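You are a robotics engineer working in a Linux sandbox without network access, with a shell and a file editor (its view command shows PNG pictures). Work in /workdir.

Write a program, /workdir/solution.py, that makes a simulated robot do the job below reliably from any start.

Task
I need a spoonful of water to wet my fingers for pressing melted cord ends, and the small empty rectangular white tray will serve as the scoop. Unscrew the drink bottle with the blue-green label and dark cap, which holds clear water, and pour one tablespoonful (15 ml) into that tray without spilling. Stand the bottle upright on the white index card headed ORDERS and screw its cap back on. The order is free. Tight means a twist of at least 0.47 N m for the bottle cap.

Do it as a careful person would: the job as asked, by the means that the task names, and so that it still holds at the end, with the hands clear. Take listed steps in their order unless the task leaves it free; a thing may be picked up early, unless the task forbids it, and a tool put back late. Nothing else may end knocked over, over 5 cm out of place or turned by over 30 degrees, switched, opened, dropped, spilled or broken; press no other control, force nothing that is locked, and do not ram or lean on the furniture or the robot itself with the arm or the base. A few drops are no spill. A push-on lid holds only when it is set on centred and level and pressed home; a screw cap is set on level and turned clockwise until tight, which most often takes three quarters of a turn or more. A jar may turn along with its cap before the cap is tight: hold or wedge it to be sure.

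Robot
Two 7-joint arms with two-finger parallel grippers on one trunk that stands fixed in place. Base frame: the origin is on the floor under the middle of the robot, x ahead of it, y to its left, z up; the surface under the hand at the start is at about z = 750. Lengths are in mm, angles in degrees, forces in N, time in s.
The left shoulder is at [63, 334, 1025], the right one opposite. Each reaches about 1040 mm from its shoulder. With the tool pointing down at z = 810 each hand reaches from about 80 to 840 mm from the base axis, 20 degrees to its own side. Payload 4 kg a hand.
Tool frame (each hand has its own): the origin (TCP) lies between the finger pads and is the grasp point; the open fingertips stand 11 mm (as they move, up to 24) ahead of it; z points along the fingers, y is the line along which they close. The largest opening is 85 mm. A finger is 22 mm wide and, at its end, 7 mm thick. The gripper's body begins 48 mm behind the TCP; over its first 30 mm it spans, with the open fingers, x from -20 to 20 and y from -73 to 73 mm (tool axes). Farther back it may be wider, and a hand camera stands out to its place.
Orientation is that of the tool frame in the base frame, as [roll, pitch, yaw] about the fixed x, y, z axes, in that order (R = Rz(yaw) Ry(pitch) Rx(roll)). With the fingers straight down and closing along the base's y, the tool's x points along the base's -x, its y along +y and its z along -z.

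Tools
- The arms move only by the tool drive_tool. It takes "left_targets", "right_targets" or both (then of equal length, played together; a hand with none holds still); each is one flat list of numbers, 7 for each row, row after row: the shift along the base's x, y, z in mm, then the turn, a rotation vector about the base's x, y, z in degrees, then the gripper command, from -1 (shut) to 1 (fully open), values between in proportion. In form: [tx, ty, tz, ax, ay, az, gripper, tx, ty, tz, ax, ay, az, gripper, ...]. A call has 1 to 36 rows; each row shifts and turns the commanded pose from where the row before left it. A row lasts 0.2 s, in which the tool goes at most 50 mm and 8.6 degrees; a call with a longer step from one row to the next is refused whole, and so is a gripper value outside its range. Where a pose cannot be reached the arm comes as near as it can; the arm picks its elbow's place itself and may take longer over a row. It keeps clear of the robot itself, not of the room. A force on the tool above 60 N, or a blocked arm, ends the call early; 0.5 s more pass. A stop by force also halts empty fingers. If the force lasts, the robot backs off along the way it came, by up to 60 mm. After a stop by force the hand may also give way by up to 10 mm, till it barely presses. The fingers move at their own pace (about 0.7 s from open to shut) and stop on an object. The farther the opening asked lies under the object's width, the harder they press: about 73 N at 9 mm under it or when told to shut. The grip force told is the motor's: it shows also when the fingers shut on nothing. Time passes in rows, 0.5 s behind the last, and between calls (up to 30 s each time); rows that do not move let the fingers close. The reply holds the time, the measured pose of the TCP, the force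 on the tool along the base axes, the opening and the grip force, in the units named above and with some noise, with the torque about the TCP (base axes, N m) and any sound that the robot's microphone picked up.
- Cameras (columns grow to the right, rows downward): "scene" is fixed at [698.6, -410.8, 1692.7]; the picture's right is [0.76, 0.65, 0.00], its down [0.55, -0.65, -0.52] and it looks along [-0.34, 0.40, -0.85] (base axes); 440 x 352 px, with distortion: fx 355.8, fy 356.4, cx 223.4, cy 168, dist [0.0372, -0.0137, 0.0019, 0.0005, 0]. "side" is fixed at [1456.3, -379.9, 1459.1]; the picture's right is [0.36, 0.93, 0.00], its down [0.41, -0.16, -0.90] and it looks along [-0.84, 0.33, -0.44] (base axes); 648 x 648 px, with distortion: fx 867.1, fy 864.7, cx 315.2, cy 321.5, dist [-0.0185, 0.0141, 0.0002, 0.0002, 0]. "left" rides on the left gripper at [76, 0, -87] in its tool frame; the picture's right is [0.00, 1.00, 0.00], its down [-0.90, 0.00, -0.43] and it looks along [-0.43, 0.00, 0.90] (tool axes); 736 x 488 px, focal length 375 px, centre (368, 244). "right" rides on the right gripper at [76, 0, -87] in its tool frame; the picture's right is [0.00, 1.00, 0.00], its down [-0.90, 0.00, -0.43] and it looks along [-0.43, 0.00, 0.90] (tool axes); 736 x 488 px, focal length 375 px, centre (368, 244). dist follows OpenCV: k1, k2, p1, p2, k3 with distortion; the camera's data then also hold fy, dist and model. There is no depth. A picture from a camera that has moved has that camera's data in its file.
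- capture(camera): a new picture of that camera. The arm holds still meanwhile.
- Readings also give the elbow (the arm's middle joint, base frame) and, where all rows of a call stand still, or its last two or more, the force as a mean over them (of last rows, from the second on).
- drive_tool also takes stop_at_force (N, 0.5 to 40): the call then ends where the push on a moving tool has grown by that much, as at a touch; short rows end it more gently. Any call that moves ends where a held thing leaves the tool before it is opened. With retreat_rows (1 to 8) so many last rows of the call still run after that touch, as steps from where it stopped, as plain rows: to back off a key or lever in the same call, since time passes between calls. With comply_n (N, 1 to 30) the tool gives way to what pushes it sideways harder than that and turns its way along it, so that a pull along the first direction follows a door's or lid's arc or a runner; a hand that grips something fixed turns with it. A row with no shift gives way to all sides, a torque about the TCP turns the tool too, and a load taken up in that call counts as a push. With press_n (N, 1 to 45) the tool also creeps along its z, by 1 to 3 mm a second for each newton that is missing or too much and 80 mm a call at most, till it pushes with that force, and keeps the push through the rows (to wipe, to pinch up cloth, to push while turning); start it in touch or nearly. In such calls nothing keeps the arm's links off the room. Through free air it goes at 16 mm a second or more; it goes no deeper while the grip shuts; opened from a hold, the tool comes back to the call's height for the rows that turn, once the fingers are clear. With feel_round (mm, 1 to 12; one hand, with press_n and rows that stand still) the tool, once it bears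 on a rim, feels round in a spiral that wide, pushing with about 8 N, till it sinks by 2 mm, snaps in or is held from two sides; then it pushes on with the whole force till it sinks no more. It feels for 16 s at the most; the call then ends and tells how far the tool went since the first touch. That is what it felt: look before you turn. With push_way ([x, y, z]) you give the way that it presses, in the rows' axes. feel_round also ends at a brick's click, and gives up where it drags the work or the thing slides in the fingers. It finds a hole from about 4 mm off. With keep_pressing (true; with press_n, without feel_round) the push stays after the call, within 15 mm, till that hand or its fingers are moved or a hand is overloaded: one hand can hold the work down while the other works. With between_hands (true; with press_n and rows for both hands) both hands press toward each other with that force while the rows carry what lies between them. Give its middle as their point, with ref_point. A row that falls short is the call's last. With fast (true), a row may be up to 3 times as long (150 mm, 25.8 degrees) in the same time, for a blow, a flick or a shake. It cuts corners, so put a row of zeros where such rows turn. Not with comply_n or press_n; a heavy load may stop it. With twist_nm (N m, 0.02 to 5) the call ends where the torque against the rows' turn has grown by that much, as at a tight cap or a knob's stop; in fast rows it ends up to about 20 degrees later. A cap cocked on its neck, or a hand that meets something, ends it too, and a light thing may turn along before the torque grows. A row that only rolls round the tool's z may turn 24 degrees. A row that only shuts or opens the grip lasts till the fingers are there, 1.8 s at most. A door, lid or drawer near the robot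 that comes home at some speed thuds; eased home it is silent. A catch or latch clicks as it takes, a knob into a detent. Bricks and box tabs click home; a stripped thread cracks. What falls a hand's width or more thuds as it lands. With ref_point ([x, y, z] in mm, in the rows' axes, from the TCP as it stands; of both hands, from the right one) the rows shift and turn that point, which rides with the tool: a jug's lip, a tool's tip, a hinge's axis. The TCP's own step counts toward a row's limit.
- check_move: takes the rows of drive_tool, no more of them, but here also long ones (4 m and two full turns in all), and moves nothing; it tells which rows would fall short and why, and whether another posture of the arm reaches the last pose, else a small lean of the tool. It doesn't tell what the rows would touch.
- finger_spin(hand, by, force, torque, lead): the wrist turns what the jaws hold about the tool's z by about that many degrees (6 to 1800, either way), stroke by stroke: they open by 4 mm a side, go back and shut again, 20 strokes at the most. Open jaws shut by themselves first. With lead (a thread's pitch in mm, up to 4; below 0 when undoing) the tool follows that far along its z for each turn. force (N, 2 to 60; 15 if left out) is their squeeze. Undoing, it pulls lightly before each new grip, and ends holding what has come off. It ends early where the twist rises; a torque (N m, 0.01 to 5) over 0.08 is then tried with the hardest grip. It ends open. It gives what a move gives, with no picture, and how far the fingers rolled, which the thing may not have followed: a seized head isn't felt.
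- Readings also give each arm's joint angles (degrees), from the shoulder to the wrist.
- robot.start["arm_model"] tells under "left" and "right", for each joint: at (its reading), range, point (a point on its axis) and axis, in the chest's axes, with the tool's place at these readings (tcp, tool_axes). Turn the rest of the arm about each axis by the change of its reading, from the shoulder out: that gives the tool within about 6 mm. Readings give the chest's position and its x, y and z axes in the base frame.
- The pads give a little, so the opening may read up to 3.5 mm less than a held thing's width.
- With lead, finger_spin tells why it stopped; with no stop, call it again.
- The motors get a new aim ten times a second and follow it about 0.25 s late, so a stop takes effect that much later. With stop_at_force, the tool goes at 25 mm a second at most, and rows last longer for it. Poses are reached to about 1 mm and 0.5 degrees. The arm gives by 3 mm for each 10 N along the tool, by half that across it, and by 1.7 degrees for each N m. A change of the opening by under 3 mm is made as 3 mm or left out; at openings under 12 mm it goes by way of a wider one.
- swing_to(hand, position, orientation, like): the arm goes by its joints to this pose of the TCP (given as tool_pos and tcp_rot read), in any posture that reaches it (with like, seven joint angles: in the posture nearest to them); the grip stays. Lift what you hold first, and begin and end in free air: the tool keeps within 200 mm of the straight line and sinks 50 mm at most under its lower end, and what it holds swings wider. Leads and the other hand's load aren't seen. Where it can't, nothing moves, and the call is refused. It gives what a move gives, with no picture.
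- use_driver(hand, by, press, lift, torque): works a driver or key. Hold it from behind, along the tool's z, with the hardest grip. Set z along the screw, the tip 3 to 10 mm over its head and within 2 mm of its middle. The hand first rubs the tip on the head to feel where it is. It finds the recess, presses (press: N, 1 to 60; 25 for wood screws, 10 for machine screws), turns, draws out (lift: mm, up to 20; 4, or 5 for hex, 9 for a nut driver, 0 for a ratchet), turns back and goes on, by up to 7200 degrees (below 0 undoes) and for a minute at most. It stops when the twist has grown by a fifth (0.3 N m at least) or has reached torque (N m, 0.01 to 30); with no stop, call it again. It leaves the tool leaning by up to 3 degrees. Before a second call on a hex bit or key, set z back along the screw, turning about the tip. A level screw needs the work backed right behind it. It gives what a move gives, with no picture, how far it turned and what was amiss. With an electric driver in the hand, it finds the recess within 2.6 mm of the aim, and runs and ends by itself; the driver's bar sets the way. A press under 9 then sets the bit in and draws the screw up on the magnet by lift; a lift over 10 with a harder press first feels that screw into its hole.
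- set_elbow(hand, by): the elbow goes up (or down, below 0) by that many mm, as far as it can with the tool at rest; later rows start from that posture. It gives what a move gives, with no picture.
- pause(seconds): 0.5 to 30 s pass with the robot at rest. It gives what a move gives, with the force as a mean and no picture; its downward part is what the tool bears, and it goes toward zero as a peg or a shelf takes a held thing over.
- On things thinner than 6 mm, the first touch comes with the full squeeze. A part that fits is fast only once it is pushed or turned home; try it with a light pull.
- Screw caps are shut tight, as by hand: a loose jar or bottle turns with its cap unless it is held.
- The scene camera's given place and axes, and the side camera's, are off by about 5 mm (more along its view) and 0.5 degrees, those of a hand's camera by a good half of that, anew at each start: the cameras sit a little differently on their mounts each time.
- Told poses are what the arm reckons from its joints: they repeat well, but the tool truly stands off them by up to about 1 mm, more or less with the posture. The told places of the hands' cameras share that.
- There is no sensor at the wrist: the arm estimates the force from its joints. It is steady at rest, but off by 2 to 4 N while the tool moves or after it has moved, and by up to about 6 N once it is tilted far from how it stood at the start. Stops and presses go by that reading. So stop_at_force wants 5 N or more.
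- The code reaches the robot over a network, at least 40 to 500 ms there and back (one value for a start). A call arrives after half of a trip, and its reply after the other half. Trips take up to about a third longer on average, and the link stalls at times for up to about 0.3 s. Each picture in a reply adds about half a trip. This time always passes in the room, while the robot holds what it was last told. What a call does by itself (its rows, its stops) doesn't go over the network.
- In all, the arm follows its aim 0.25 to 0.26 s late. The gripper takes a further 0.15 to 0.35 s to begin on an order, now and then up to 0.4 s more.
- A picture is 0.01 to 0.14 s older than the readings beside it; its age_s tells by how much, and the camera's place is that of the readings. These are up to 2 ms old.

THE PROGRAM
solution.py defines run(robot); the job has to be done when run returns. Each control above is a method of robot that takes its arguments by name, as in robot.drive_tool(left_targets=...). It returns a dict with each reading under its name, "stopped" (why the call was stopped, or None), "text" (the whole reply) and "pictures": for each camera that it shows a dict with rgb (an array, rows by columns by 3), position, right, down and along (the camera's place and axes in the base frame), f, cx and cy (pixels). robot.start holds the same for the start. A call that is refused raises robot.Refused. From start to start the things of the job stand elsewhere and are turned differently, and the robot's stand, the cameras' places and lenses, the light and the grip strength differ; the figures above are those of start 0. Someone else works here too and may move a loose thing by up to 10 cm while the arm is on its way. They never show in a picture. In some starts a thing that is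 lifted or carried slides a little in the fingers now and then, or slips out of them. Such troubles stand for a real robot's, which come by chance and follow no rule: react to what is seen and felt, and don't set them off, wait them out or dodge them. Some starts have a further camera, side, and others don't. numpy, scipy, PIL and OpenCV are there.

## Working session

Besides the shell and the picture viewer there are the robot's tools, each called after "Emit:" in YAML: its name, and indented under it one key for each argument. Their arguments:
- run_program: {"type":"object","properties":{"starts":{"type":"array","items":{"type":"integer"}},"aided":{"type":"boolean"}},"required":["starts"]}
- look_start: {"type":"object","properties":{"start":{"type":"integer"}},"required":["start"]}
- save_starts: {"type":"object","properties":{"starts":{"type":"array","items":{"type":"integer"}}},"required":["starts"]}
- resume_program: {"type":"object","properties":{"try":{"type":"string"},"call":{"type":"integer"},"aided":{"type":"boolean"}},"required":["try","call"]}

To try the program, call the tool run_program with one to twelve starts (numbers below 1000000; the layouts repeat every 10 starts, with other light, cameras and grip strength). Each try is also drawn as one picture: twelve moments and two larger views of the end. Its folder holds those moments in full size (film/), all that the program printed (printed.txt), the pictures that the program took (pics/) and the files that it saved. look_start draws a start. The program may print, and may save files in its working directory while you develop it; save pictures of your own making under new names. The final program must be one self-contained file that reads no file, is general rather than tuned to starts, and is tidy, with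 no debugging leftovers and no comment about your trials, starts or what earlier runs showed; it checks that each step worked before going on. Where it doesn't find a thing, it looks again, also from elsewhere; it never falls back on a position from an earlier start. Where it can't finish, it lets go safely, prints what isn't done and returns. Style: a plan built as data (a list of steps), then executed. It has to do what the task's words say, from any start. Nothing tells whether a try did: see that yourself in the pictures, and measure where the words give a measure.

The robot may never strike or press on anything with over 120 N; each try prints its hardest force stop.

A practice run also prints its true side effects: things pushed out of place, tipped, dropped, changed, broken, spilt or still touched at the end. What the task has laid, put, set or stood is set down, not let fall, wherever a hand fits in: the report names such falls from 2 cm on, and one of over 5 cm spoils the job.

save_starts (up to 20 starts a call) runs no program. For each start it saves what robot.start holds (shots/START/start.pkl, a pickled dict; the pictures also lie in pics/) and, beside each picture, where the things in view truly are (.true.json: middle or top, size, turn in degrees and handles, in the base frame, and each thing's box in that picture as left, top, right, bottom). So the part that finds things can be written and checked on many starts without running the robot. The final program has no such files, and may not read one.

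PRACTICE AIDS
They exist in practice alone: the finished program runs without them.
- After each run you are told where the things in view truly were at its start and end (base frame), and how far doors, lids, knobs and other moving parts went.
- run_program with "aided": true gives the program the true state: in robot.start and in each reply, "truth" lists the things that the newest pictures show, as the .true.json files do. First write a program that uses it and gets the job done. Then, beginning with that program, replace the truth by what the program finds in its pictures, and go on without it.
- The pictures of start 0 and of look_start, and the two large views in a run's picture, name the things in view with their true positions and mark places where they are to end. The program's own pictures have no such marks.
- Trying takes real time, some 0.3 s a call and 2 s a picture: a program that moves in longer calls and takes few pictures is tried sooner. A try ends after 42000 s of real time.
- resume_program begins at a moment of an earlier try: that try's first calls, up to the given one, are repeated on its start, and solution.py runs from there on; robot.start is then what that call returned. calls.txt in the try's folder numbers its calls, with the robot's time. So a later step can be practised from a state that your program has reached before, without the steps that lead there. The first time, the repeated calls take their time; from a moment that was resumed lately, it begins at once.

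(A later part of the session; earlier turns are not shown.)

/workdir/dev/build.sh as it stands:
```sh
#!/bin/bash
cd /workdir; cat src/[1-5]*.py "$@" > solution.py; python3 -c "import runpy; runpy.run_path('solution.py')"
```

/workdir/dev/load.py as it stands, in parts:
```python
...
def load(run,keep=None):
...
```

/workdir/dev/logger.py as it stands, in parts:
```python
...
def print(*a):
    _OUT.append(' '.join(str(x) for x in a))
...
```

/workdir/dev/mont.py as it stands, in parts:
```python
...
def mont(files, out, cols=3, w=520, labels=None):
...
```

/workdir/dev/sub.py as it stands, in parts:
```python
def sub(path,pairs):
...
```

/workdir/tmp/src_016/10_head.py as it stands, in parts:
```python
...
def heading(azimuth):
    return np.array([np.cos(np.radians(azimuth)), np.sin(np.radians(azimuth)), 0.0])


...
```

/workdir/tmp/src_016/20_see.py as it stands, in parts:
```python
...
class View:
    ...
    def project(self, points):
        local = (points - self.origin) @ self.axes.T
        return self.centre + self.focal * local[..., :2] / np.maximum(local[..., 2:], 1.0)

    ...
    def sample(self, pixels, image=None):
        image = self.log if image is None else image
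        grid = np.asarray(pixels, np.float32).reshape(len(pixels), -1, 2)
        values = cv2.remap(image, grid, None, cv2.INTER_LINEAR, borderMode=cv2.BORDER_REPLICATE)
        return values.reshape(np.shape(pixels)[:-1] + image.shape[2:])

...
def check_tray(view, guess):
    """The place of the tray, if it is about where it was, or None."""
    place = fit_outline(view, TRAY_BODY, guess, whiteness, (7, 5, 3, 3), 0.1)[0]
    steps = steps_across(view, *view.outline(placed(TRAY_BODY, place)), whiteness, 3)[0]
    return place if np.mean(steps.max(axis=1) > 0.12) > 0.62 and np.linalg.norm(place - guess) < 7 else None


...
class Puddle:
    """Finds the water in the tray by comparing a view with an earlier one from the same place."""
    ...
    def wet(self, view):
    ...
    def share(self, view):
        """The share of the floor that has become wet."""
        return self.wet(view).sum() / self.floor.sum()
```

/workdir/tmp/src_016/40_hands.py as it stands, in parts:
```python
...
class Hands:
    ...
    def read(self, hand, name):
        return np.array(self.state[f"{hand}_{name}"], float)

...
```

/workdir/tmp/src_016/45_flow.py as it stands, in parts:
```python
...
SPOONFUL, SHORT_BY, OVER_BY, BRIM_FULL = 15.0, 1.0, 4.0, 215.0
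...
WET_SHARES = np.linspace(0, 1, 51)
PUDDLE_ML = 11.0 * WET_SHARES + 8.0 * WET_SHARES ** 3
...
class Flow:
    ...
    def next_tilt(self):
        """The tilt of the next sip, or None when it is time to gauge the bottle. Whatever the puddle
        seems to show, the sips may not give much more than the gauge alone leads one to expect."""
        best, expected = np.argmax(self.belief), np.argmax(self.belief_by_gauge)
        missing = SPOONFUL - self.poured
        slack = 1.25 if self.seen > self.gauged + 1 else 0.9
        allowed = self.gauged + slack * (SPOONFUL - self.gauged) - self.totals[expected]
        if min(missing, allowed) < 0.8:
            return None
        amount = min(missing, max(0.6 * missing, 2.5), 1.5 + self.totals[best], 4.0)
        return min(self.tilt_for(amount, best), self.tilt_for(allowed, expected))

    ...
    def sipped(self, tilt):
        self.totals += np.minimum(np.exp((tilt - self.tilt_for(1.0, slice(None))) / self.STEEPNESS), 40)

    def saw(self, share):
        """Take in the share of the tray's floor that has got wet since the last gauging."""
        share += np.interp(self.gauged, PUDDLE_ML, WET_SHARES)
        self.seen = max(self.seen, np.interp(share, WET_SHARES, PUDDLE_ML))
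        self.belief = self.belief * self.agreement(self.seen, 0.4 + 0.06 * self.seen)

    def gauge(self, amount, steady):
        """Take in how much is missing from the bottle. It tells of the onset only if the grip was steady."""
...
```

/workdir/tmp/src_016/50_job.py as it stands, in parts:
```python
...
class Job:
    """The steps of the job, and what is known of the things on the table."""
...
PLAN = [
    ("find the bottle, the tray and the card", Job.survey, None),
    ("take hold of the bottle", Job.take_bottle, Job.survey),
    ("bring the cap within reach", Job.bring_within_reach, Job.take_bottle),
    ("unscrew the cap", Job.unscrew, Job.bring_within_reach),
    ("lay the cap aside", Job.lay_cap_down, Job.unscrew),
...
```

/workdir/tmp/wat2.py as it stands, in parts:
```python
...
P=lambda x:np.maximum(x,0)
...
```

```bash
cd /workdir; for s in 101 102 104 107 109; do echo "== $s"; grep -E "GAUGE|sip|slid|saw|water|pour_round" runs/017_start$s/out.txt | cut -c1-100; done; cat dev/mont.py; cat tmp/slips2.py
```

```text
== 101
water [215.8 215.5 215. ]
  slid False 0/0.72 0/0.79
  sip 88.90 exp 1.5
  slid False 0/0.72 0/0.79
  saw 0.04 seen 0.4 poured 0.9
  sip 89.53 exp 3.3
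  slid False 0/0.72 0/0.79
  saw 0.31 seen 3.7 poured 3.7
  sip 89.87 exp 7.6
  slid False 0/0.72 0/0.79
  saw 0.67 seen 9.8 poured 9.8
  sip 89.81 exp 11.9
  slid False 0/0.72 0/0.78
  saw 0.61 seen 9.8 poured 10.7
  sip 89.84 exp 13.3
  slid False 0/0.72 0/0.80
  saw 0.83 seen 13.8 poured 13.8
  sip 89.34 exp 14.6
  slid False 0/0.72 0/0.79
  saw 1.00 seen 19.0 poured 19.0
pour_round t=208 -> True | bottle [521.5  49.1] L 65.7/27 R 62.0/0
water [194.5 194.8 194.2]
GAUGE 20.7 (reckoned 19.0) steady True onset off -0.04
== 102
water [209.7 210.8 211.8]
  slid False 0/0.97 0/0.81
  sip 89.12 exp 1.5
  slid False 0/0.97 0/0.81
  saw 0.02 seen 0.3 poured 0.9
  sip 89.76 exp 3.2
  slid False 0/0.98 0/0.81
  saw 0.29 seen 3.4 poured 3.4
  sip 90.12 exp 7.4
  slid False 0/0.98 0/0.80
  saw 0.55 seen 7.4 poured 7.4
  sip 90.26 exp 11.4
  slid False 0/0.97 0/0.81
  saw 0.85 seen 14.2 poured 14.2
pour_round t=224 -> True | bottle [502.8  55.6] L 66.0/28 R 62.4/0
water [192.3 194.8 194.6]
GAUGE 17.2 (reckoned 14.2) steady True onset off -0.02
== 104
water [163.5 164.9 166. ]
  slid False 0/0.94 0/0.90
  sip 91.28 exp 1.5
  slid False 0/0.94 0/0.90
  saw 0.14 seen 1.5 poured 1.5
  sip 91.75 exp 4.5
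  slid False 0/0.94 0/0.90
  saw 0.36 seen 4.4 poured 4.4
  sip 92.04 exp 8.4
  slid False 0/0.94 0/0.90
  saw 0.67 seen 9.7 poured 9.7
  sip 92.01 exp 12.3
  slid False 0/0.94 0/0.90
  saw 0.73 seen 11.2 poured 11.7
  sip 91.99 exp 14.2
  slid False 0/0.93 0/0.91
  saw 0.79 seen 12.5 poured 13.8
  sip 91.63 exp 15.0
  slid False 0/0.93 0/0.90
  saw 1.00 seen 19.0 poured 19.0
pour_round t=200 -> True | bottle [532.2 -56.2] L 64.8/23 R 62.4/0
water [149.2 149.7 151.4]
GAUGE 14.6 (reckoned 19.0) steady True onset off 0.02
== 107
water [192.8 193.9 193.5]
water [193.1 193.8 193.9]
  slid False 0/0.86 0/0.87
  sip 89.92 exp 1.5
  slid False 0/0.85 0/0.88
  saw 0.12 seen 1.3 poured 1.4
  sip 90.41 exp 4.2
  slid False 0/0.85 0/0.88
  saw 0.37 seen 4.5 poured 4.5
  sip 90.68 exp 8.5
  slid False 0/0.86 0/0.88
  saw 0.59 seen 8.1 poured 8.2
  sip 90.83 exp 12.2
  slid False 0/0.86 0/0.87
  saw 0.80 seen 12.9 poured 12.9
  sip 90.57 exp 14.6
  slid False 0/0.86 0/0.87
  saw 0.99 seen 18.5 poured 18.5
pour_round t=281 -> True | bottle [499.7  98.8] L 64.7/23 R 62.4/0
water [177.8 178.9 179.1]
GAUGE 14.9 (reckoned 18.5) steady True onset off 0.00
== 109
water [195.2 196.  196.4]
  slid False 0/0.76 0/0.90
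  sip 89.81 exp 1.5
  slid False 0/0.76 0/0.90
  saw 0.24 seen 2.8 poured 2.8
  sip 90.17 exp 6.6
  slid False 0/0.76 0/0.90
  saw 0.43 seen 5.4 poured 5.6
  sip 90.38 exp 9.6
  slid False 0/0.76 0/0.91
  saw 0.65 seen 9.3 poured 9.4
  sip 90.43 exp 12.7
  slid False 0/0.76 0/0.90
  saw 0.81 seen 13.1 poured 13.1
  sip 90.18 exp 14.9
  slid False 0/0.76 0/0.91
  saw 0.82 seen 13.3 poured 14.6
pour_round t=202 -> True | bottle [496.1  19.7] L 66.3/25 R 62.4/0
water [182.  183.8 183.8]
GAUGE 12.6 (reckoned 14.6) steady True onset off -0.04
  slid False 0/0.78 0/0.91
  sip 90.45 exp 14.8
  slid False 0/0.78 0/0.91
  saw 0.35 seen 19.0 poured 19.0
pour_round t=253 -> True | bottle [496.7  19.2] L 66.7/25 R 62.4/0
water [180.2 182.  182.1]
GAUGE 14.3 (reckoned 19.0) steady True onset off 0.00
import sys, cv2, numpy as np
def mont(files, out, cols=3, w=520, labels=None):
    ims=[]
    for i,f in enumerate(files):
        im=cv2.imread(f) if isinstance(f,str) else f
        im=cv2.resize(im,(w,int(im.shape[0]*w/im.shape[1])),interpolation=cv2.INTER_AREA if im.shape[1]>w else cv2.INTER_CUBIC)
        lab=labels[i] if labels else (f[-28:] if isinstance(f,str) else str(i))
        cv2.putText(im,str(lab),(4,14),0,0.45,(0,255,255),1)
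        ims.append(im)
    h=max(i.shape[0] for i in ims)
    rows=(len(ims)+cols-1)//cols
    M=np.zeros((rows*h,cols*w,3),np.uint8)
    for i,im in enumerate(ims): M[(i//cols)*h:(i//cols)*h+im.shape[0],(i%cols)*w:(i%cols+1)*w]=im
    cv2.imwrite(out,M)
if __name__=='__main__':
    mont(sys.argv[4:],sys.argv[1],int(sys.argv[2]),int(sys.argv[3]))
import pickle,glob,numpy as np,sys
from scipy.spatial.transform import Rotation as R
np.set_printoptions(suppress=True,linewidth=200)
tot=0
for d in sorted(sum((glob.glob('/workdir/runs/'+g) for g in sys.argv[1:]),[])):
    try: C=pickle.load(open(d+'/calls.pkl','rb'))
    except Exception: continue
    last=None; ref=None; out=[]; nsip=0; t0=0
    for n,name,k,o in C:
        if 'left_tool_pos' in o: last=o
        if last is None: continue
        if not(58<last['left_width']<70 and last['left_gripper_force']>8): ref=None; continue
        if name!='capture': continue
        p=np.array(last['left_tool_pos']); A=R.from_euler('xyz',last['left_tcp_rot'],True).as_matrix()
        for t in o.get('truth',[]):
            if t['name']=='sports drink bottle' and np.linalg.norm(np.array(t['centre'])-p)<90:
                rel=(np.array(t['centre'])-p)@A
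                if ref is None: ref=rel; ax=A.T@[0,0,1]; prev=rel; pe=0; t0=last['t']
                exp=np.degrees(np.arccos((A@ax)[2])); e=t['tilt']-exp
                if k['camera']=='left' and exp>80: nsip+=1
                if np.linalg.norm(rel-prev)>2.5 or abs(e-pe)>1.5:
                    out.append('n%d dt%.0f hand%.0f dtilt%+.0f d%s F%.0f'%(n,last['t']-t0,exp,e-pe,(rel-prev).round().astype(int),last['left_gripper_force'])); prev=rel; pe=e
                t0=last['t']
    if out: print(d[-11:],'tilted looks',nsip,'|',' ; '.join(out))
    else: tot+=1
print('without',tot)
```

```bash
cd /workdir; cat > tmp/pv.py <<'E'
import sys
exec(open('dev/load.py').read())
ims=[];labs=[]
for run in sys.argv[1:]:
    L=load(run); P=[p for p in L if p['tag']=='pour_round' and p['cam']=='right']
    T=[p['T']['bead tray'] for p in L if 'bead tray' in p['T']][0]
    tray=np.array([*T['centre'][:2],T.get('turn',T.get('yaw',0))])
    pud=None;row=0
    for p in P[:8]:
        v=p['v']; t=check_tray(v,tray)
        if t is None: t=tray
        if pud is None: pud=Puddle(t,v)
        im=v.sample(v.project(pud.points),v.rgb)[...,::-1]
        w=pud.wet(v)
        im=np.clip((im-60)*1.4,0,255).astype(np.uint8).copy()
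        cv2.drawContours(im,cv2.findContours(w.astype(np.uint8),cv2.RETR_LIST,cv2.CHAIN_APPROX_NONE)[0],-1,(0,0,255),1)
        ims.append(im); labs.append('%s %.2f'%(run[-3:],pud.share(v))); row+=1
    for _ in range(8-row): ims.append(np.zeros_like(im)); labs.append('')
mont(ims,'tmp/pv.png',8,230,labs)
E
python3 tmp/pv.py 017_start101 017_start102 017_start104 017_start107
```

```text
(no output)
```

View /workdir/tmp/pv.png

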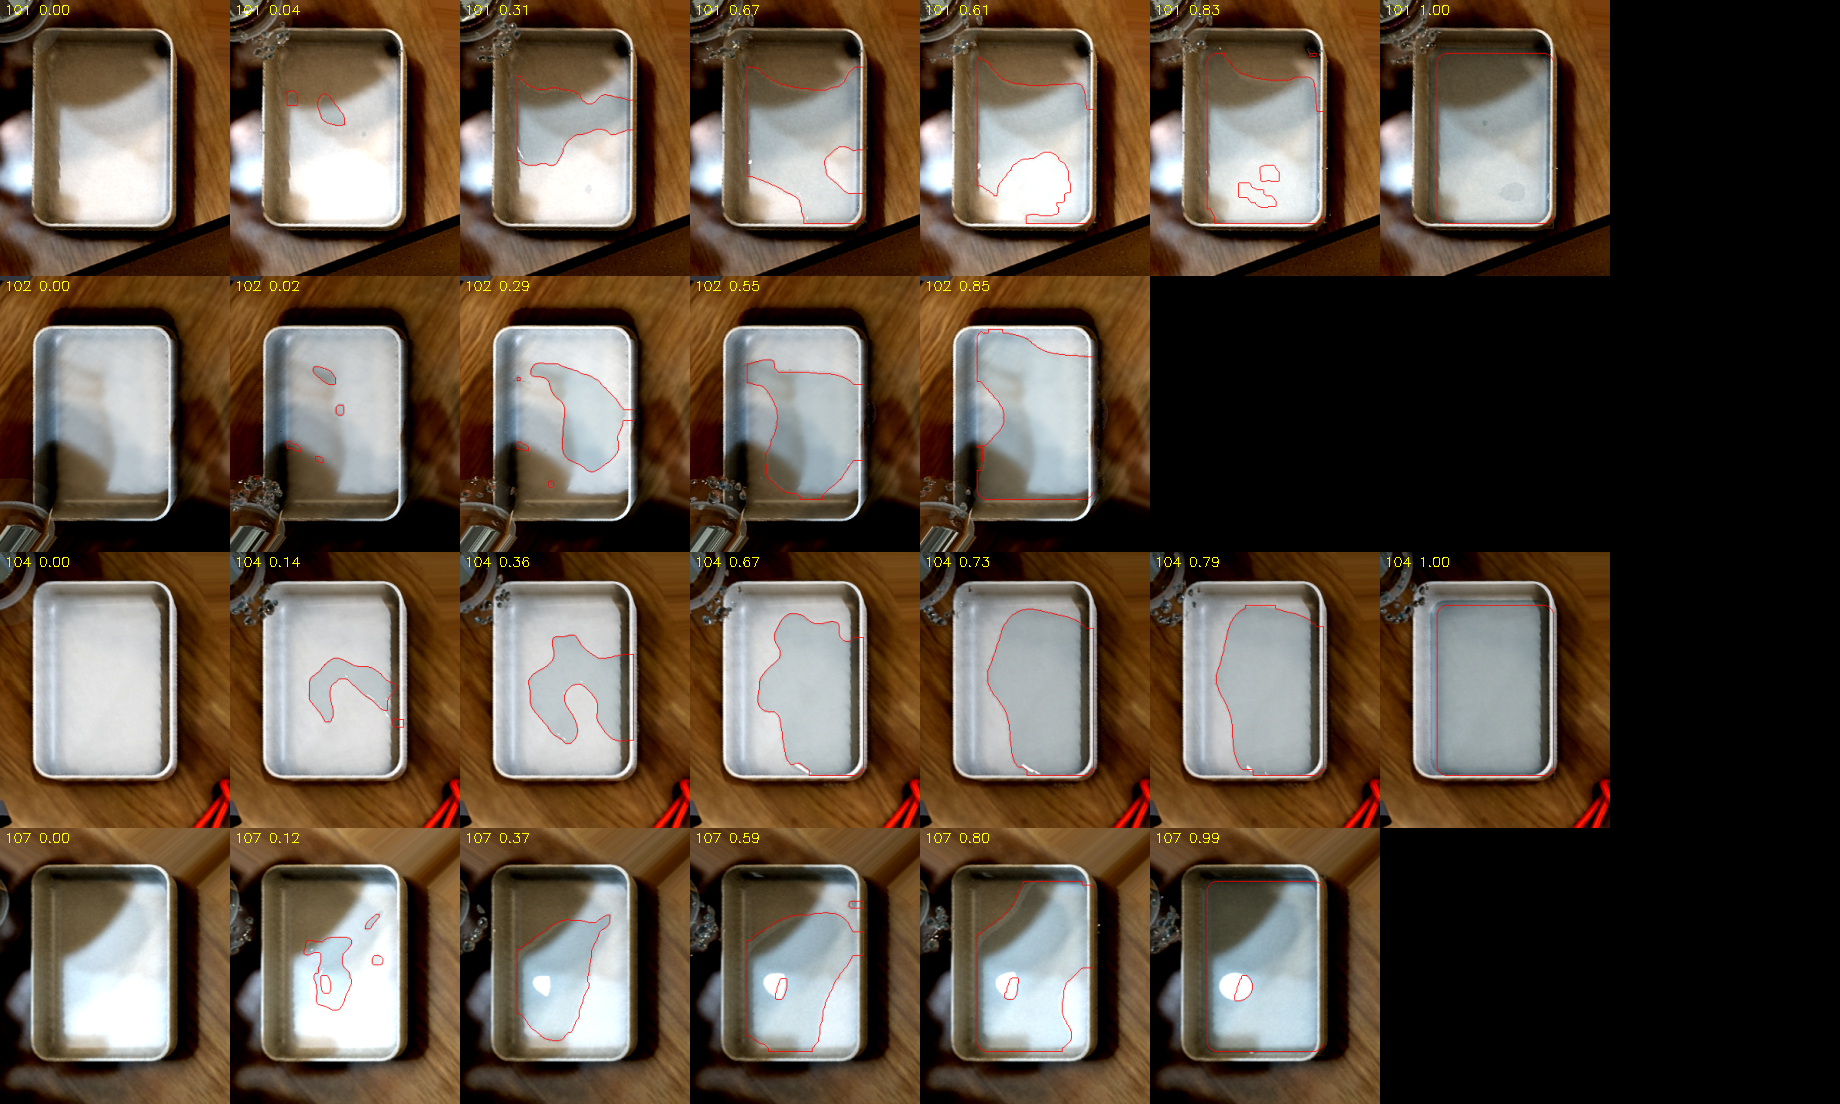

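```bash
cd /workdir; cat > tmp/rounds.py <<'E'
import glob,re,numpy as np
exec(open('/workdir/src/10_head.py').read()); exec(open('/workdir/src/45_flow.py').read())
def parse(d):
    R=[];cur=dict(sips=[],saw=[]);water=None;first=None
    for l in open(d+'/out.txt'):
        w=l.split()
        if l.startswith('water'):
            v=[float(x) for x in re.findall(r'[\d.]+|nan',l)]
            water=np.nanmedian(v) if v else np.nan
        if l.startswith('unscrew') : first=water
        if w and w[0]=='sip': cur['sips'].append(float(w[1]))
        if w and w[0]=='saw': cur['saw'].append(float(w[1]))
        if w and w[0]=='GAUGE':
            cur.update(gauge=float(w[1]),steady=w[5]=='True'); R.append(cur); cur=dict(sips=[],saw=[])
    return first,R
D={}
for d in sorted(glob.glob('/workdir/runs/01[15-9]_start*')+glob.glob('/workdir/runs/02*_start*')):
    try: f,R=parse(d)
    except Exception as e: continue
    if R: D[d.split('/')[-1]]=f,R
def model(v0,before,sips,off=0,st=0.6,dm=0.035):
    t=before; on=89.9-0.047*(v0-189)+off
    for s in sips: t+=np.exp((s-on-dm*t)/st)
    return t
if __name__=='__main__':
  for k,(f,R) in D.items():
    before=0;o=[]
    for r in R:
        if r['sips']:
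            off=optimize.brentq(lambda x:model(f,before,r['sips'],x)-max(r['gauge'],before+0.05),-4,6)
            seen=np.interp(max(r['saw'])+np.interp(before,PUDDLE_ML,WET_SHARES),WET_SHARES,PUDDLE_ML) if r['saw'] else 0
            o.append('%s n%d prior %.1f pud %.1f G %.1f off %+.2f'%('' if r['steady'] else 'SLIP',len(r['sips']),model(f,before,r['sips']),seen,r['gauge'],off))
        before=r['gauge']
    print(k[:3],k[9:],'%.0f'%f,' |'.join(o))
E
python3 tmp/rounds.py
```

```text
011 70 183 SLIP n3 prior 5.2 pud 3.8 G 7.7 off -0.26 | n1 prior 10.3 pud 16.6 G 12.0 off -0.29
011 71 176  n5 prior 9.0 pud 13.4 G 13.4 off -0.31 | n1 prior 14.1 pud 19.0 G 14.4 off -0.21
011 73 192  n5 prior 10.7 pud 19.0 G 13.0 off -0.16 | n1 prior 14.3 pud 14.8 G 15.7 off -0.56
011 75 193  n4 prior 4.1 pud 15.1 G 12.6 off -0.79 | n1 prior 13.1 pud 12.9 G 12.8 off +0.55 | n1 prior 13.4 pud 12.8 G 13.5 off -0.12 | n1 prior 14.0 pud 13.8 G 13.6 off +1.00 | n1 prior 14.3 pud 19.0 G 14.2 off +0.05
011 76 151  n5 prior 8.7 pud 14.0 G 13.9 off -0.36
011 77 176 SLIP n2 prior 2.9 pud 1.9 G 5.5 off -0.39 |SLIP n2 prior 11.3 pud 9.1 G 11.7 off -0.04 | n2 prior 14.2 pud 19.0 G 13.9 off +0.09
015 80 191  n5 prior 11.9 pud 19.0 G 14.2 off -0.15
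015 81 190  n5 prior 11.7 pud 13.4 G 12.2 off -0.03 | n1 prior 14.6 pud 19.0 G 15.1 off -0.11
015 82 161  n5 prior 12.4 pud 14.3 G 14.5 off -0.13
015 83 166  n6 prior 16.9 pud 13.2 G 11.9 off +0.29 | n1 prior 15.1 pud 19.0 G 15.1 off -0.01
015 84 175  n5 prior 15.7 pud 16.0 G 13.6 off +0.12
015 85 194 SLIP n1 prior 1.5 pud 0.0 G 1.7 off -0.07 | n4 prior 12.8 pud 14.0 G 12.8 off +0.00 | n1 prior 14.8 pud 14.7 G 14.5 off +0.09
015 86 179  n6 prior 17.0 pud 14.0 G 12.5 off +0.26 |SLIP n1 prior 15.1 pud 0.0 G 12.8 off +1.30 | n1 prior 15.1 pud 16.2 G 14.3 off +0.26
015 88 190  n5 prior 14.4 pud 16.7 G 13.7 off +0.04
015 89 176  n5 prior 15.5 pud 19.0 G 15.7 off -0.01
016 90 190 SLIP n5 prior 17.0 pud 11.8 G 15.0 off +0.11
016 91 158  n5 prior 14.7 pud 14.0 G 14.5 off +0.01
016 92 194  n6 prior 16.0 pud 14.8 G 11.9 off +0.24 | n1 prior 15.0 pud 19.0 G 14.2 off +0.17
016 93 213  n10 prior 18.3 pud 9.8 G 14.2 off +0.23
016 94 165  n5 prior 18.7 pud 13.2 G 12.8 off +0.32 |SLIP n1 prior 15.2 pud 0.0 G 22.5 off -0.83
016 95 173  n6 prior 15.7 pud 11.6 G 14.9 off +0.05
016 97 162  n5 prior 10.7 pud 14.2 G 14.5 off -0.25
016 99 185  n5 prior 13.6 pud 15.1 G 14.4 off -0.05
017 100 170  n5 prior 18.8 pud 9.8 G 13.3 off +0.29 | n1 prior 15.1 pud 15.0 G 15.1 off -0.01
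017 101 216  n6 prior 18.8 pud 19.0 G 20.7 off -0.09
017 102 211  n4 prior 16.5 pud 14.3 G 17.2 off -0.04
017 103 189  n6 prior 12.7 pud 14.0 G 13.2 off -0.03 | n1 prior 14.9 pud 17.7 G 15.7 off -0.25
017 104 165  n6 prior 15.4 pud 19.0 G 14.6 off +0.05
017 105 204  n5 prior 12.1 pud 13.4 G 13.7 off -0.10 | n1 prior 14.8 pud 13.7 G 13.9 off +1.01 | n1 prior 14.9 pud 14.2 G 15.1 off -0.11
017 106 190  n5 prior 18.3 pud 14.3 G 14.1 off +0.22
017 107 194  n5 prior 14.9 pud 18.7 G 14.9 off +0.00
017 108 166  n5 prior 14.8 pud 14.2 G 13.8 off +0.06 | n1 prior 14.9 pud 13.8 G 14.4 off +0.38
017 109 196  n5 prior 11.4 pud 13.4 G 12.6 off -0.08 | n1 prior 14.7 pud 19.0 G 14.3 off +0.12
```

```bash
cd /workdir; cat > tmp/tiltchk.py <<'E'
import pickle,glob,sys,numpy as np
sys.path.insert(0,'tmp')
from rounds import *
from scipy.spatial.transform import Rotation as Ro
X=[]
for k,(f,R) in D.items():
    C=pickle.load(open('runs/'+k+'/calls.pkl','rb'))
    ref=None; tilts=[]; cur=None; last=None
    for n,name,a,o in C:
        if 'left_tool_pos' not in o: continue
        A=Ro.from_euler('xyz',o['left_tcp_rot'],True).as_matrix()
        if not(58<o['left_width']<70 and o['left_gripper_force']>8): ref=None; cur=None; continue
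        if ref is None or (abs(o['left_tool_pos'][2]-830)<2 and np.degrees(np.arccos((A@ref)[2]))<2 and cur is None): ref=A.T@[0,0,1]
        t=np.degrees(np.arccos((A@ref)[2]))
        if t>82 and name=='drive_tool':
            if cur is None: cur=[]; tilts.append(cur)
            cur.append(t-84.5)
    before=0; s=''
    for r,t in zip(R,tilts):
        if r['sips'] and r['steady'] and r['gauge']-before>4:
            off=optimize.brentq(lambda x:model(f,before,r['sips'],x)-r['gauge'],-4,6)
            s+=' off %+.2f tilt err %s'%(off,np.round(t,2)); X.append((off,np.mean(t[1:]),f,int(k[:3])))
        before=r['gauge']
    print(k,s)
X=np.array(X); print(np.corrcoef(X.T).round(2))
E
python3 tmp/tiltchk.py
```

```text
011_start70  off -0.29 tilt err [-0.39 -0.  ]
011_start71  off -0.31 tilt err [-0.36  0.02  0.12 -0.06  0.1   0.2 ]
011_start73  off -0.16 tilt err [-0.4  -0.18  0.03 -0.18 -0.07  0.01]
011_start75  off -0.79 tilt err [0.45 0.45 0.54 0.47 0.48]
011_start76  off -0.36 tilt err [-0.27  0.14  0.24  0.23 -0.05 -0.05]
011_start77 
015_start80  off -0.15 tilt err [-0.18 -0.    0.23 -0.09  0.05  0.03]
015_start81  off -0.03 tilt err [-0.2   0.11  0.01  0.02  0.01  0.32]
015_start82  off -0.13 tilt err [-0.26  0.03  0.03 -0.1   0.13  0.23]
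015_start83  off +0.29 tilt err [-0.28 -0.36  0.13 -0.16  0.22 -0.36 -0.15]
015_start84  off +0.12 tilt err [-0.21 -0.42 -0.24  0.07 -0.32  0.05]
015_start85  off +0.00 tilt err [ 0.05 -0.16 -0.06  0.05 -0.07]
015_start86  off +0.26 tilt err [-0.12 -0.2  -0.21  0.19 -0.1  -0.01  0.08]
015_start88  off +0.04 tilt err [-0.36 -0.21  0.11  0.25 -0.19  0.24]
015_start89  off -0.01 tilt err [-0.21 -0.04  0.    0.09  0.08  0.08]
016_start90 
016_start91  off +0.01 tilt err [-0.17  0.33  0.17  0.11 -0.   -0.09]
016_start92  off +0.24 tilt err [-0.22 -0.05 -0.12  0.05 -0.04 -0.35 -0.34]
016_start93  off +0.23 tilt err [0.12 0.61 0.11 0.29 0.4  0.3  0.21 0.5  0.31 0.21 0.1 ]
016_start94  off +0.32 tilt err [-0.39 -0.27 -0.45 -0.45 -0.31 -0.16]
016_start95  off +0.05 tilt err [-0.27  0.22 -0.16  0.22 -0.07 -0.09  0.12]
016_start97  off -0.25 tilt err [0.14 0.29 0.31 0.3  0.51 0.33]
016_start99  off -0.05 tilt err [-0.36  0.17  0.24  0.24  0.08  0.15]
017_start100  off +0.29 tilt err [-0.29 -0.04 -0.25 -0.35 -0.06 -0.26]
017_start101  off -0.09 tilt err [0.16 0.2  0.48 0.45 0.18 0.28 0.39]
017_start102  off -0.04 tilt err [-0.14 -0.15 -0.03 -0.03 -0.14]
017_start103  off -0.03 tilt err [-0.15  0.05  0.05 -0.25  0.15  0.26  0.06]
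017_start104  off +0.05 tilt err [-0.2  -0.01  0.22  0.19  0.02  0.12 -0.1 ]
017_start105  off -0.10 tilt err [ 0.17  0.16  0.25 -0.05  0.23  0.16]
017_start106  off +0.22 tilt err [-0.29 -0.08 -0.2   0.02 -0.09  0.02]
017_start107  off +0.00 tilt err [-0.29  0.02  0.05  0.04  0.04  0.05]
017_start108  off +0.06 tilt err [-0.23 -0.04  0.04  0.08 -0.14  0.16]
017_start109  off -0.08 tilt err [-0.08  0.23  0.23  0.32  0.39  0.4 ]
[[ 1.   -0.64 -0.04  0.63]
 [-0.64  1.    0.27 -0.08]
 [-0.04  0.27  1.    0.18]
 [ 0.63 -0.08  0.18  1.  ]]/workdir/tmp/tiltchk.py:14: RuntimeWarning: invalid value encountered in arccos
  t=np.degrees(np.arccos((A@ref)[2]))
/workdir/tmp/tiltchk.py:13: RuntimeWarning: invalid value encountered in arccos
  if ref is None or (abs(o['left_tool_pos'][2]-830)<2 and np.degrees(np.arccos((A@ref)[2]))<2 and cur is None): ref=A.T@[0,0,1]
```

```bash
cd /workdir; cat > tmp/mc.py <<'E'
import sys
exec(open('/workdir/src/10_head.py').read()); src=open('/workdir/src/45_flow.py').read()
rng=np.random.default_rng(0)
def sim(F,sd=0.13):
    v0=rng.uniform(150,216); on=89.9-0.047*(v0-189)+0.03+sd*rng.standard_t(4)*0.8
    f=F(v0); true=0; gb=rng.normal(0,0.06); pb=np.exp(rng.normal(0,0.13)); under=rng.random()<0.2; sips=0
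    for r in range(9):
        o=on+rng.normal(0,0.1); start=true; steady=True
        for k in range(10):
            if k:
                est=true*pb*(0.72 if under and true>6 else 1)*np.exp(rng.normal(0,0.06))
                if true>14 and rng.random()<0.5: est=19
                f.saw(max(np.interp(est,PUDDLE_ML,WET_SHARES)-np.interp(start,PUDDLE_ML,WET_SHARES),0))
            p=f.next_tilt()
            if p is None: break
            slip=rng.choice([-1,1])*rng.uniform(0.2,0.6) if rng.random()<0.035 else 0
            true+=np.exp((p+slip+rng.normal(0,0.13)-o-0.035*true)/0.6); f.sipped(p); sips+=1
            if slip: steady=False; break
        f.gauge(true*(1+gb)+rng.normal(0,0.35),steady)
        if f.gauged>14: break
    return true,r+1,sips
old="slack = 1.25 if self.seen > self.gauged + 1 else 0.9"
for name,new in (('old',old),('1.0','slack=1.0'),('.92','slack=.92'),('.85','slack=.85')):
  for sd in (0.13,0.3):
    exec(src.replace(old,new)); X=np.array([sim(Flow,sd) for _ in range(1500)]); e=abs(X[:,0]-15)
    print(name,sd,'mean %.2f sd %.2f >2 %.3f >3 %.3f >4.5 %.3f rounds %.2f max %d sips %.1f'%(X[:,0].mean(),X[:,0].std(),(e>2).mean(),(e>3).mean(),(e>4.5).mean(),X[:,1].mean(),X[:,1].max(),X[:,2].mean()))
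E
python3 tmp/mc.py
```

```text
old 0.13 mean 15.64 sd 1.55 >2 0.171 >3 0.074 >4.5 0.020 rounds 1.57 max 5 sips 5.5
old 0.3 mean 15.59 sd 1.78 >2 0.143 >3 0.058 >4.5 0.019 rounds 1.74 max 6 sips 5.5
1.0 0.13 mean 15.33 sd 1.28 >2 0.105 >3 0.030 >4.5 0.010 rounds 1.88 max 5 sips 5.5
1.0 0.3 mean 15.58 sd 1.69 >2 0.147 >3 0.060 >4.5 0.022 rounds 2.02 max 6 sips 5.6
.92 0.13 mean 15.08 sd 1.22 >2 0.081 >3 0.019 >4.5 0.006 rounds 2.05 max 5 sips 5.5
.92 0.3 mean 15.28 sd 1.38 >2 0.113 >3 0.033 >4.5 0.010 rounds 2.18 max 6 sips 5.7
.85 0.13 mean 15.04 sd 1.15 >2 0.075 >3 0.014 >4.5 0.005 rounds 2.26 max 5 sips 5.7
.85 0.3 mean 15.50 sd 5.87 >2 0.111 >3 0.047 >4.5 0.019 rounds 2.34 max 6 sips 5.8
```

```bash
cd /workdir; python3 - <<'E'
import sys; sys.path.insert(0,'dev')
from sub import sub
sub('src/45_flow.py',[
("""        slack = 1.25 if self.seen > self.gauged + 1 else 0.9
        allowed = self.gauged + slack * (SPOONFUL - self.gauged) - self.totals[expected]
""","""        allowed = self.gauged + 0.9 * (SPOONFUL - self.gauged) - self.totals[expected]
"""),
("seems to show, the sips may not give much more than the gauge alone leads one to expect.","seems to show, the sips stay a little short of what the gauge alone says is missing."),
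])
E
cat > dev/move_exp.py <<'E'

_rng=np.random.default_rng(); _seen={}
def _nudge(self,what,size,why):
    v=np.array(getattr(self,what),float); d=size*heading(_rng.uniform(0,360))[:2]; v[:2]+=d; setattr(self,what,v); print('MOVED',what,np.round(d),why)
def _after(name,fn):
    f=getattr(Job,name)
    def g(self,*a,**k):
        r=f(self,*a,**k); key=(name,_TAG[0]); _seen[key]=_seen.get(key,0)+1; fn(self,_TAG[0],_seen[key],r); return r
    setattr(Job,name,g)
def _lb(self,tag,n,r):
    if tag=='take_bottle' and n==1: _nudge(self,'bottle',_rng.uniform(20,100),'after look')
    if tag=='carry_to_card' and n==1: _nudge(self,'bottle',_rng.uniform(20,100),'before carry')
_after('locate_bottle',_lb)
def _st(self,tag,n,r):
    if tag=='take_bottle' and r and 'st' not in _seen: _seen['st']=1; _nudge(self,'bottle',_rng.uniform(20,60),'after check')
_after('bottle_is_still_there',_st)
def _lc(self,tag,n,r):
    if tag=='pick_up_cap' and n==1: _nudge(self,'cap',_rng.uniform(20,70),'after look')
_after('locate_cap',_lc)
def _lk(self,tag,n,r):
    if n==2: _nudge(self,'card',_rng.uniform(30,90),'after look')
_after('locate_card',_lk)
def _wt(self,tag,n,r):
    if n==1: _nudge(self,'tray',_rng.uniform(20,100),'on the way')
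_after('watch_tray',_wt)
_tb0=Job.take_bottle
def _first(self):
    for w in ('bottle','card'): _nudge(self,w,100,'after survey')
    _nudge(self,'tray',60,'after survey')
PLAN.insert(1,('nudge',_first,Job.survey))
E
dev/build.sh dev/move_exp.py dev/trace.py dev/logger.py
```

```text
(no output)
```

Emit:
run_program:
  starts: [110,111,112,113,114,115,116,117]
  aided: true

```text
start 110: the program ran to its end; ended at 608 s after 285 calls; force stops 0; side effects: none; picture: runs/018_start110/film.png
truly, at the start (base frame, mm): sports drink bottle middle [522.0, -91.0, 852.0], turned 133.0 degrees; bead tray middle [499.0, -247.0, 759.0], turned -153.0 degrees; index card middle [421.0, 361.0, 751.0], turned -162.0 degrees; bottle cap middle [522.0, -91.0, 950.0], turned 133.0 degrees; shaker lid middle [677.0, 185.0, 831.0], turned -52.0 degrees; pepper dial middle [676.0, 186.0, 830.0], turned to 90.0 degrees (shut 0.0, open 90.0); shaker lid middle [706.0, 148.0, 831.0], turned -70.0 degrees; salt dial middle [707.0, 148.0, 830.0], turned to 0.0 degrees (shut 0.0, open 90.0); paracord middle [630.0, 103.0, 753.0]; pepper shaker middle [677.0, 185.0, 791.0], turned -52.0 degrees; salt shaker middle [706.0, 148.0, 791.0], turned -70.0 degrees
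truly, at the end (base frame, mm): sports drink bottle middle [424.0, 361.0, 854.0], turned -170.0 degrees; bead tray middle [497.0, -242.0, 759.0], turned -151.0 degrees; index card middle [421.0, 361.0, 751.0], turned -162.0 degrees; bottle cap middle [424.0, 361.0, 952.0], turned 91.0 degrees; paracord offcut middle [566.0, 476.0, 752.0]; paracord offcut middle [571.0, -506.0, 752.0]; paracord middle [653.0, -365.0, 753.0]
truly, parts that move: pepper dial turns from 0 (shut) to 90 (open) degrees: 90 at the start, 90 to 90 on the way, 90 at the end; salt dial turns from 0 (shut) to 90 (open) degrees: 0 at the start, 0 to 0 on the way, 0 at the end; left sunglasses arm turns from 0 (shut) to 82 (open) degrees: -0 at the start, -0 to -0 on the way, -0 at the end; right sunglasses arm turns from 0 (shut) to 90 (open) degrees: 0 at the start, 0 to 0 on the way, 0 at the end; spark wheel turns from 0 (shut) to 360 (open) degrees: 0 at the start, 0 to 0 on the way, 0 at the end; gas lever slides from 0 (shut) to 3 (open) mm: -0 at the start, -0 to -0 on the way, -0 at the end

start 111: the program ran to its end; ended at 728 s after 307 calls; force stops 0; side effects: none; picture: runs/018_start111/film.png
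truly, at the start (base frame, mm): sports drink bottle middle [520.0, 50.0, 852.0], turned -57.0 degrees; bead tray middle [332.0, -115.0, 759.0], turned 159.0 degrees; index card middle [452.0, 343.0, 751.0], turned -115.0 degrees; bottle cap middle [520.0, 50.0, 950.0], turned -57.0 degrees; paracord middle [630.0, 53.0, 753.0]
truly, at the end (base frame, mm): sports drink bottle middle [446.0, 334.0, 854.0], turned -33.0 degrees; bead tray middle [332.0, -115.0, 759.0], turned 159.0 degrees; index card middle [452.0, 343.0, 751.0], turned -115.0 degrees; bottle cap middle [446.0, 334.0, 952.0], turned -123.0 degrees; paracord offcut middle [566.0, 426.0, 752.0]; paracord offcut middle [571.0, -556.0, 752.0]; paracord middle [653.0, -415.0, 753.0]
truly, parts that move: pepper dial turns from 0 (shut) to 90 (open) degrees: 90 at the start, 90 to 90 on the way, 90 at the end; salt dial turns from 0 (shut) to 90 (open) degrees: 0 at the start, 0 to 0 on the way, 0 at the end; left sunglasses arm turns from 0 (shut) to 82 (open) degrees: -0 at the start, -0 to -0 on the way, -0 at the end; right sunglasses arm turns from 0 (shut) to 90 (open) degrees: 0 at the start, 0 to 0 on the way, 0 at the end; spark wheel turns from 0 (shut) to 360 (open) degrees: 0 at the start, 0 to 0 on the way, 0 at the end; gas lever slides from 0 (shut) to 3 (open) mm: -0 at the start, -0 to -0 on the way, -0 at the end

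start 112: the program ran to its end; ended at 696 s after 279 calls; force stops 0; side effects: none; picture: runs/018_start112/film.png
truly, at the start (base frame, mm): sports drink bottle middle [501.0, 56.0, 852.0], turned 73.0 degrees; bead tray middle [423.0, -96.0, 759.0], turned 31.0 degrees; index card middle [416.0, 293.0, 751.0], turned -145.0 degrees; bottle cap middle [501.0, 56.0, 950.0], turned 73.0 degrees; shaker lid middle [627.0, 185.0, 831.0], turned -52.0 degrees; pepper dial middle [626.0, 186.0, 830.0], turned to 90.0 degrees (shut 0.0, open 90.0); shaker lid middle [656.0, 148.0, 831.0], turned -70.0 degrees; salt dial middle [657.0, 148.0, 830.0], turned to 0.0 degrees (shut 0.0, open 90.0); pepper shaker middle [627.0, 185.0, 791.0], turned -52.0 degrees
truly, at the end (base frame, mm): sports drink bottle middle [414.0, 293.0, 854.0], turned 109.0 degrees; bead tray middle [423.0, -96.0, 759.0], turned 31.0 degrees; index card middle [416.0, 293.0, 751.0], turned -145.0 degrees; bottle cap middle [414.0, 293.0, 952.0], turned 1.0 degrees; paracord offcut middle [516.0, 476.0, 752.0]; paracord offcut middle [521.0, -506.0, 752.0]; paracord middle [604.0, -365.0, 753.0]; shaker lid middle [627.0, 185.0, 831.0], turned -52.0 degrees; pepper dial middle [626.0, 186.0, 830.0], turned to 90.0 degrees (shut 0.0, open 90.0)
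truly, parts that move: pepper dial turns from 0 (shut) to 90 (open) degrees: 90 at the start, 90 to 90 on the way, 90 at the end; salt dial turns from 0 (shut) to 90 (open) degrees: 0 at the start, 0 to 0 on the way, 0 at the end; right sunglasses arm turns from 0 (shut) to 90 (open) degrees: 0 at the start, 0 to 0 on the way, 0 at the end; left sunglasses arm turns from 0 (shut) to 82 (open) degrees: -0 at the start, -0 to -0 on the way, -0 at the end; gas lever slides from 0 (shut) to 3 (open) mm: -0 at the start, -0 to -0 on the way, -0 at the end; spark wheel turns from 0 (shut) to 360 (open) degrees: 0 at the start, 0 to 0 on the way, 0 at the end

start 113: the program ran to its end; ended at 441 s after 199 calls; force stops 0; side effects: none; picture: runs/018_start113/film.png
truly, at the start (base frame, mm): sports drink bottle middle [490.0, -19.0, 852.0], turned 40.0 degrees; bead tray middle [295.0, -270.0, 759.0], turned 64.0 degrees; index card middle [370.0, 280.0, 751.0], turned -89.0 degrees; bottle cap middle [490.0, -19.0, 950.0], turned 40.0 degrees; shaker lid middle [627.0, 185.0, 831.0], turned -52.0 degrees; pepper dial middle [626.0, 186.0, 830.0], turned to 90.0 degrees (shut 0.0, open 90.0); shaker lid middle [656.0, 148.0, 831.0], turned -70.0 degrees; salt dial middle [657.0, 148.0, 830.0], turned to 0.0 degrees (shut 0.0, open 90.0); pepper shaker middle [627.0, 185.0, 791.0], turned -52.0 degrees; paracord middle [580.0, 103.0, 753.0]; salt shaker middle [656.0, 148.0, 791.0], turned -70.0 degrees
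truly, at the end (base frame, mm): sports drink bottle middle [367.0, 296.0, 854.0], turned 78.0 degrees; bead tray middle [295.0, -270.0, 759.0], turned 64.0 degrees; index card middle [370.0, 280.0, 751.0], turned -89.0 degrees; bottle cap middle [367.0, 296.0, 952.0], turned -21.0 degrees; paracord offcut middle [516.0, 476.0, 752.0]; paracord offcut middle [521.0, -506.0, 752.0]; paracord middle [603.0, -365.0, 753.0]; shaker lid middle [627.0, 185.0, 831.0], turned -52.0 degrees; pepper dial middle [626.0, 186.0, 830.0], turned to 90.0 degrees (shut 0.0, open 90.0)
truly, parts that move: pepper dial turns from 0 (shut) to 90 (open) degrees: 90 at the start, 90 to 90 on the way, 90 at the end; salt dial turns from 0 (shut) to 90 (open) degrees: 0 at the start, 0 to 0 on the way, 0 at the end; right sunglasses arm turns from 0 (shut) to 90 (open) degrees: 0 at the start, 0 to 0 on the way, 0 at the end; left sunglasses arm turns from 0 (shut) to 82 (open) degrees: -0 at the start, -0 to -0 on the way, -0 at the end; gas lever slides from 0 (shut) to 3 (open) mm: -0 at the start, -0 to -0 on the way, -0 at the end; spark wheel turns from 0 (shut) to 360 (open) degrees: 0 at the start, 0 to 0 on the way, 0 at the end

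start 114: the program ran to its end; ended at 673 s after 343 calls; force stops 0; side effects: none; picture: runs/018_start114/film.png
truly, at the start (base frame, mm): sports drink bottle middle [532.0, -56.0, 852.0], turned -63.0 degrees; bead tray middle [515.0, -226.0, 759.0], turned -42.0 degrees; index card middle [367.0, 30.0, 751.0], turned -113.0 degrees; bottle cap middle [532.0, -56.0, 950.0], turned -63.0 degrees; shaker lid middle [676.0, 136.0, 831.0], turned -52.0 degrees; pepper dial middle [676.0, 136.0, 830.0], turned to 90.0 degrees (shut 0.0, open 90.0)
truly, at the end (base frame, mm): sports drink bottle middle [376.0, 28.0, 854.0], turned -68.0 degrees; bead tray middle [515.0, -226.0, 759.0], turned -42.0 degrees; index card middle [367.0, 30.0, 751.0], turned -113.0 degrees; paracord offcut middle [566.0, 426.0, 752.0]; bottle cap middle [376.0, 28.0, 952.0], turned -166.0 degrees; paracord middle [653.0, -415.0, 753.0]
truly, parts that move: pepper dial turns from 0 (shut) to 90 (open) degrees: 90 at the start, 90 to 90 on the way, 90 at the end; salt dial turns from 0 (shut) to 90 (open) degrees: 0 at the start, 0 to 0 on the way, 0 at the end; right sunglasses arm turns from 0 (shut) to 90 (open) degrees: 0 at the start, 0 to 0 on the way, 0 at the end; left sunglasses arm turns from 0 (shut) to 82 (open) degrees: -0 at the start, -0 to -0 on the way, -0 at the end; gas lever slides from 0 (shut) to 3 (open) mm: -0 at the start, -0 to -0 on the way, -0 at the end; spark wheel turns from 0 (shut) to 360 (open) degrees: 0 at the start, 0 to 0 on the way, 0 at the end

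start 115: the program ran to its end; ended at 682 s after 282 calls; force stops 0; side effects: order card was pushed out of place; cord left was pushed out of place; cord right was pushed out of place; cord left is still touched; cord right is still touched; picture: runs/018_start115/film.png
truly, at the start (base frame, mm): sports drink bottle middle [511.0, -101.0, 852.0], turned -177.0 degrees; bead tray middle [468.0, -304.0, 759.0], turned -166.0 degrees; index card middle [420.0, 321.0, 751.0], turned 84.0 degrees; bottle cap middle [511.0, -101.0, 950.0], turned -177.0 degrees; shaker lid middle [626.0, 136.0, 831.0], turned -52.0 degrees; pepper dial middle [626.0, 136.0, 830.0], turned to 90.0 degrees (shut 0.0, open 90.0)
truly, at the end (base frame, mm): sports drink bottle middle [384.0, 398.0, 854.0], turned -127.0 degrees; bead tray middle [468.0, -304.0, 759.0], turned -167.0 degrees; index card middle [385.0, 394.0, 751.0], turned 98.0 degrees; paracord middle [378.0, 457.0, 1015.0]; paracord middle [442.0, 433.0, 986.0]; bottle cap middle [384.0, 398.0, 952.0], turned 141.0 degrees; paracord offcut middle [516.0, 426.0, 752.0]; paracord offcut middle [521.0, -556.0, 752.0]
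truly, parts that move: pepper dial turns from 0 (shut) to 90 (open) degrees: 90 at the start, 90 to 90 on the way, 90 at the end; salt dial turns from 0 (shut) to 90 (open) degrees: 0 at the start, 0 to 0 on the way, 0 at the end; left sunglasses arm turns from 0 (shut) to 82 (open) degrees: -0 at the start, -0 to -0 on the way, 0 at the end; right sunglasses arm turns from 0 (shut) to 90 (open) degrees: 0 at the start, 0 to 0 on the way, 0 at the end; gas lever slides from 0 (shut) to 3 (open) mm: -0 at the start, -0 to -0 on the way, -0 at the end; spark wheel turns from 0 (shut) to 360 (open) degrees: 0 at the start, 0 to 0 on the way, 0 at the end

start 116: the program ran to its end; ended at 636 s after 306 calls; force stops 0; side effects: none; picture: runs/018_start116/film.png
truly, at the start (base frame, mm): sports drink bottle middle [496.0, 129.0, 852.0], turned 72.0 degrees; bead tray middle [282.0, -16.0, 759.0], turned 3.0 degrees; index card middle [310.0, 253.0, 751.0], turned -27.0 degrees; bottle cap middle [496.0, 129.0, 950.0], turned 72.0 degrees; paracord middle [580.0, 103.0, 753.0]; shaker lid middle [627.0, 185.0, 831.0], turned -52.0 degrees; pepper dial middle [626.0, 186.0, 830.0], turned to 90.0 degrees (shut 0.0, open 90.0); shaker lid middle [656.0, 148.0, 831.0], turned -70.0 degrees; salt dial middle [657.0, 148.0, 830.0], turned to 0.0 degrees (shut 0.0, open 90.0); paracord offcut middle [516.0, 476.0, 752.0]; pepper shaker middle [627.0, 185.0, 791.0], turned -52.0 degrees; salt shaker middle [656.0, 148.0, 791.0], turned -70.0 degrees; left sunglasses arm middle [696.0, -24.0, 773.0], turned to -0.0 degrees (shut 0.0, open 82.0)
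truly, at the end (base frame, mm): sports drink bottle middle [307.0, 255.0, 854.0], turned 94.0 degrees; bead tray middle [282.0, -16.0, 759.0], turned 3.0 degrees; index card middle [309.0, 254.0, 751.0], turned -28.0 degrees; bottle cap middle [307.0, 255.0, 952.0], turned -10.0 degrees; paracord offcut middle [521.0, -506.0, 752.0]; paracord middle [603.0, -365.0, 753.0]; shaker lid middle [627.0, 185.0, 831.0], turned -52.0 degrees; pepper dial middle [626.0, 186.0, 830.0], turned to 90.0 degrees (shut 0.0, open 90.0)
truly, parts that move: pepper dial turns from 0 (shut) to 90 (open) degrees: 90 at the start, 90 to 90 on the way, 90 at the end; salt dial turns from 0 (shut) to 90 (open) degrees: 0 at the start, 0 to 0 on the way, 0 at the end; left sunglasses arm turns from 0 (shut) to 82 (open) degrees: -0 at the start, -0 to -0 on the way, -0 at the end; right sunglasses arm turns from 0 (shut) to 90 (open) degrees: 0 at the start, 0 to 0 on the way, 0 at the end; gas lever slides from 0 (shut) to 3 (open) mm: -0 at the start, -0 to -0 on the way, -0 at the end; spark wheel turns from 0 (shut) to 360 (open) degrees: 0 at the start, 0 to 0 on the way, 0 at the end

start 117: the program ran to its end; ended at 686 s after 336 calls; force stops 0; side effects: none; picture: runs/018_start117/film.png
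truly, at the start (base frame, mm): sports drink bottle middle [540.0, 141.0, 852.0], turned 52.0 degrees; bead tray middle [378.0, 26.0, 759.0], turned 139.0 degrees; index card middle [415.0, 443.0, 751.0], turned -133.0 degrees; bottle cap middle [540.0, 141.0, 950.0], turned 52.0 degrees; paracord offcut middle [566.0, 526.0, 752.0]
truly, at the end (base frame, mm): sports drink bottle middle [418.0, 443.0, 854.0], turned 100.0 degrees; bead tray middle [378.0, 26.0, 759.0], turned 139.0 degrees; index card middle [415.0, 443.0, 751.0], turned -133.0 degrees; bottle cap middle [418.0, 443.0, 952.0], turned -2.0 degrees; paracord offcut middle [571.0, -456.0, 752.0]; paracord offcut middle [566.0, 526.0, 752.0]; shaker lid middle [677.0, 235.0, 831.0], turned -52.0 degrees; pepper dial middle [676.0, 236.0, 830.0], turned to 90.0 degrees (shut 0.0, open 90.0)
truly, parts that move: pepper dial turns from 0 (shut) to 90 (open) degrees: 90 at the start, 90 to 90 on the way, 90 at the end; salt dial turns from 0 (shut) to 90 (open) degrees: 0 at the start, 0 to 0 on the way, 0 at the end; left sunglasses arm turns from 0 (shut) to 82 (open) degrees: -0 at the start, -0 to -0 on the way, -0 at the end; right sunglasses arm turns from 0 (shut) to 90 (open) degrees: 0 at the start, 0 to 0 on the way, 0 at the end; spark wheel turns from 0 (shut) to 360 (open) degrees: 0 at the start, 0 to 0 on the way, 0 at the end
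```

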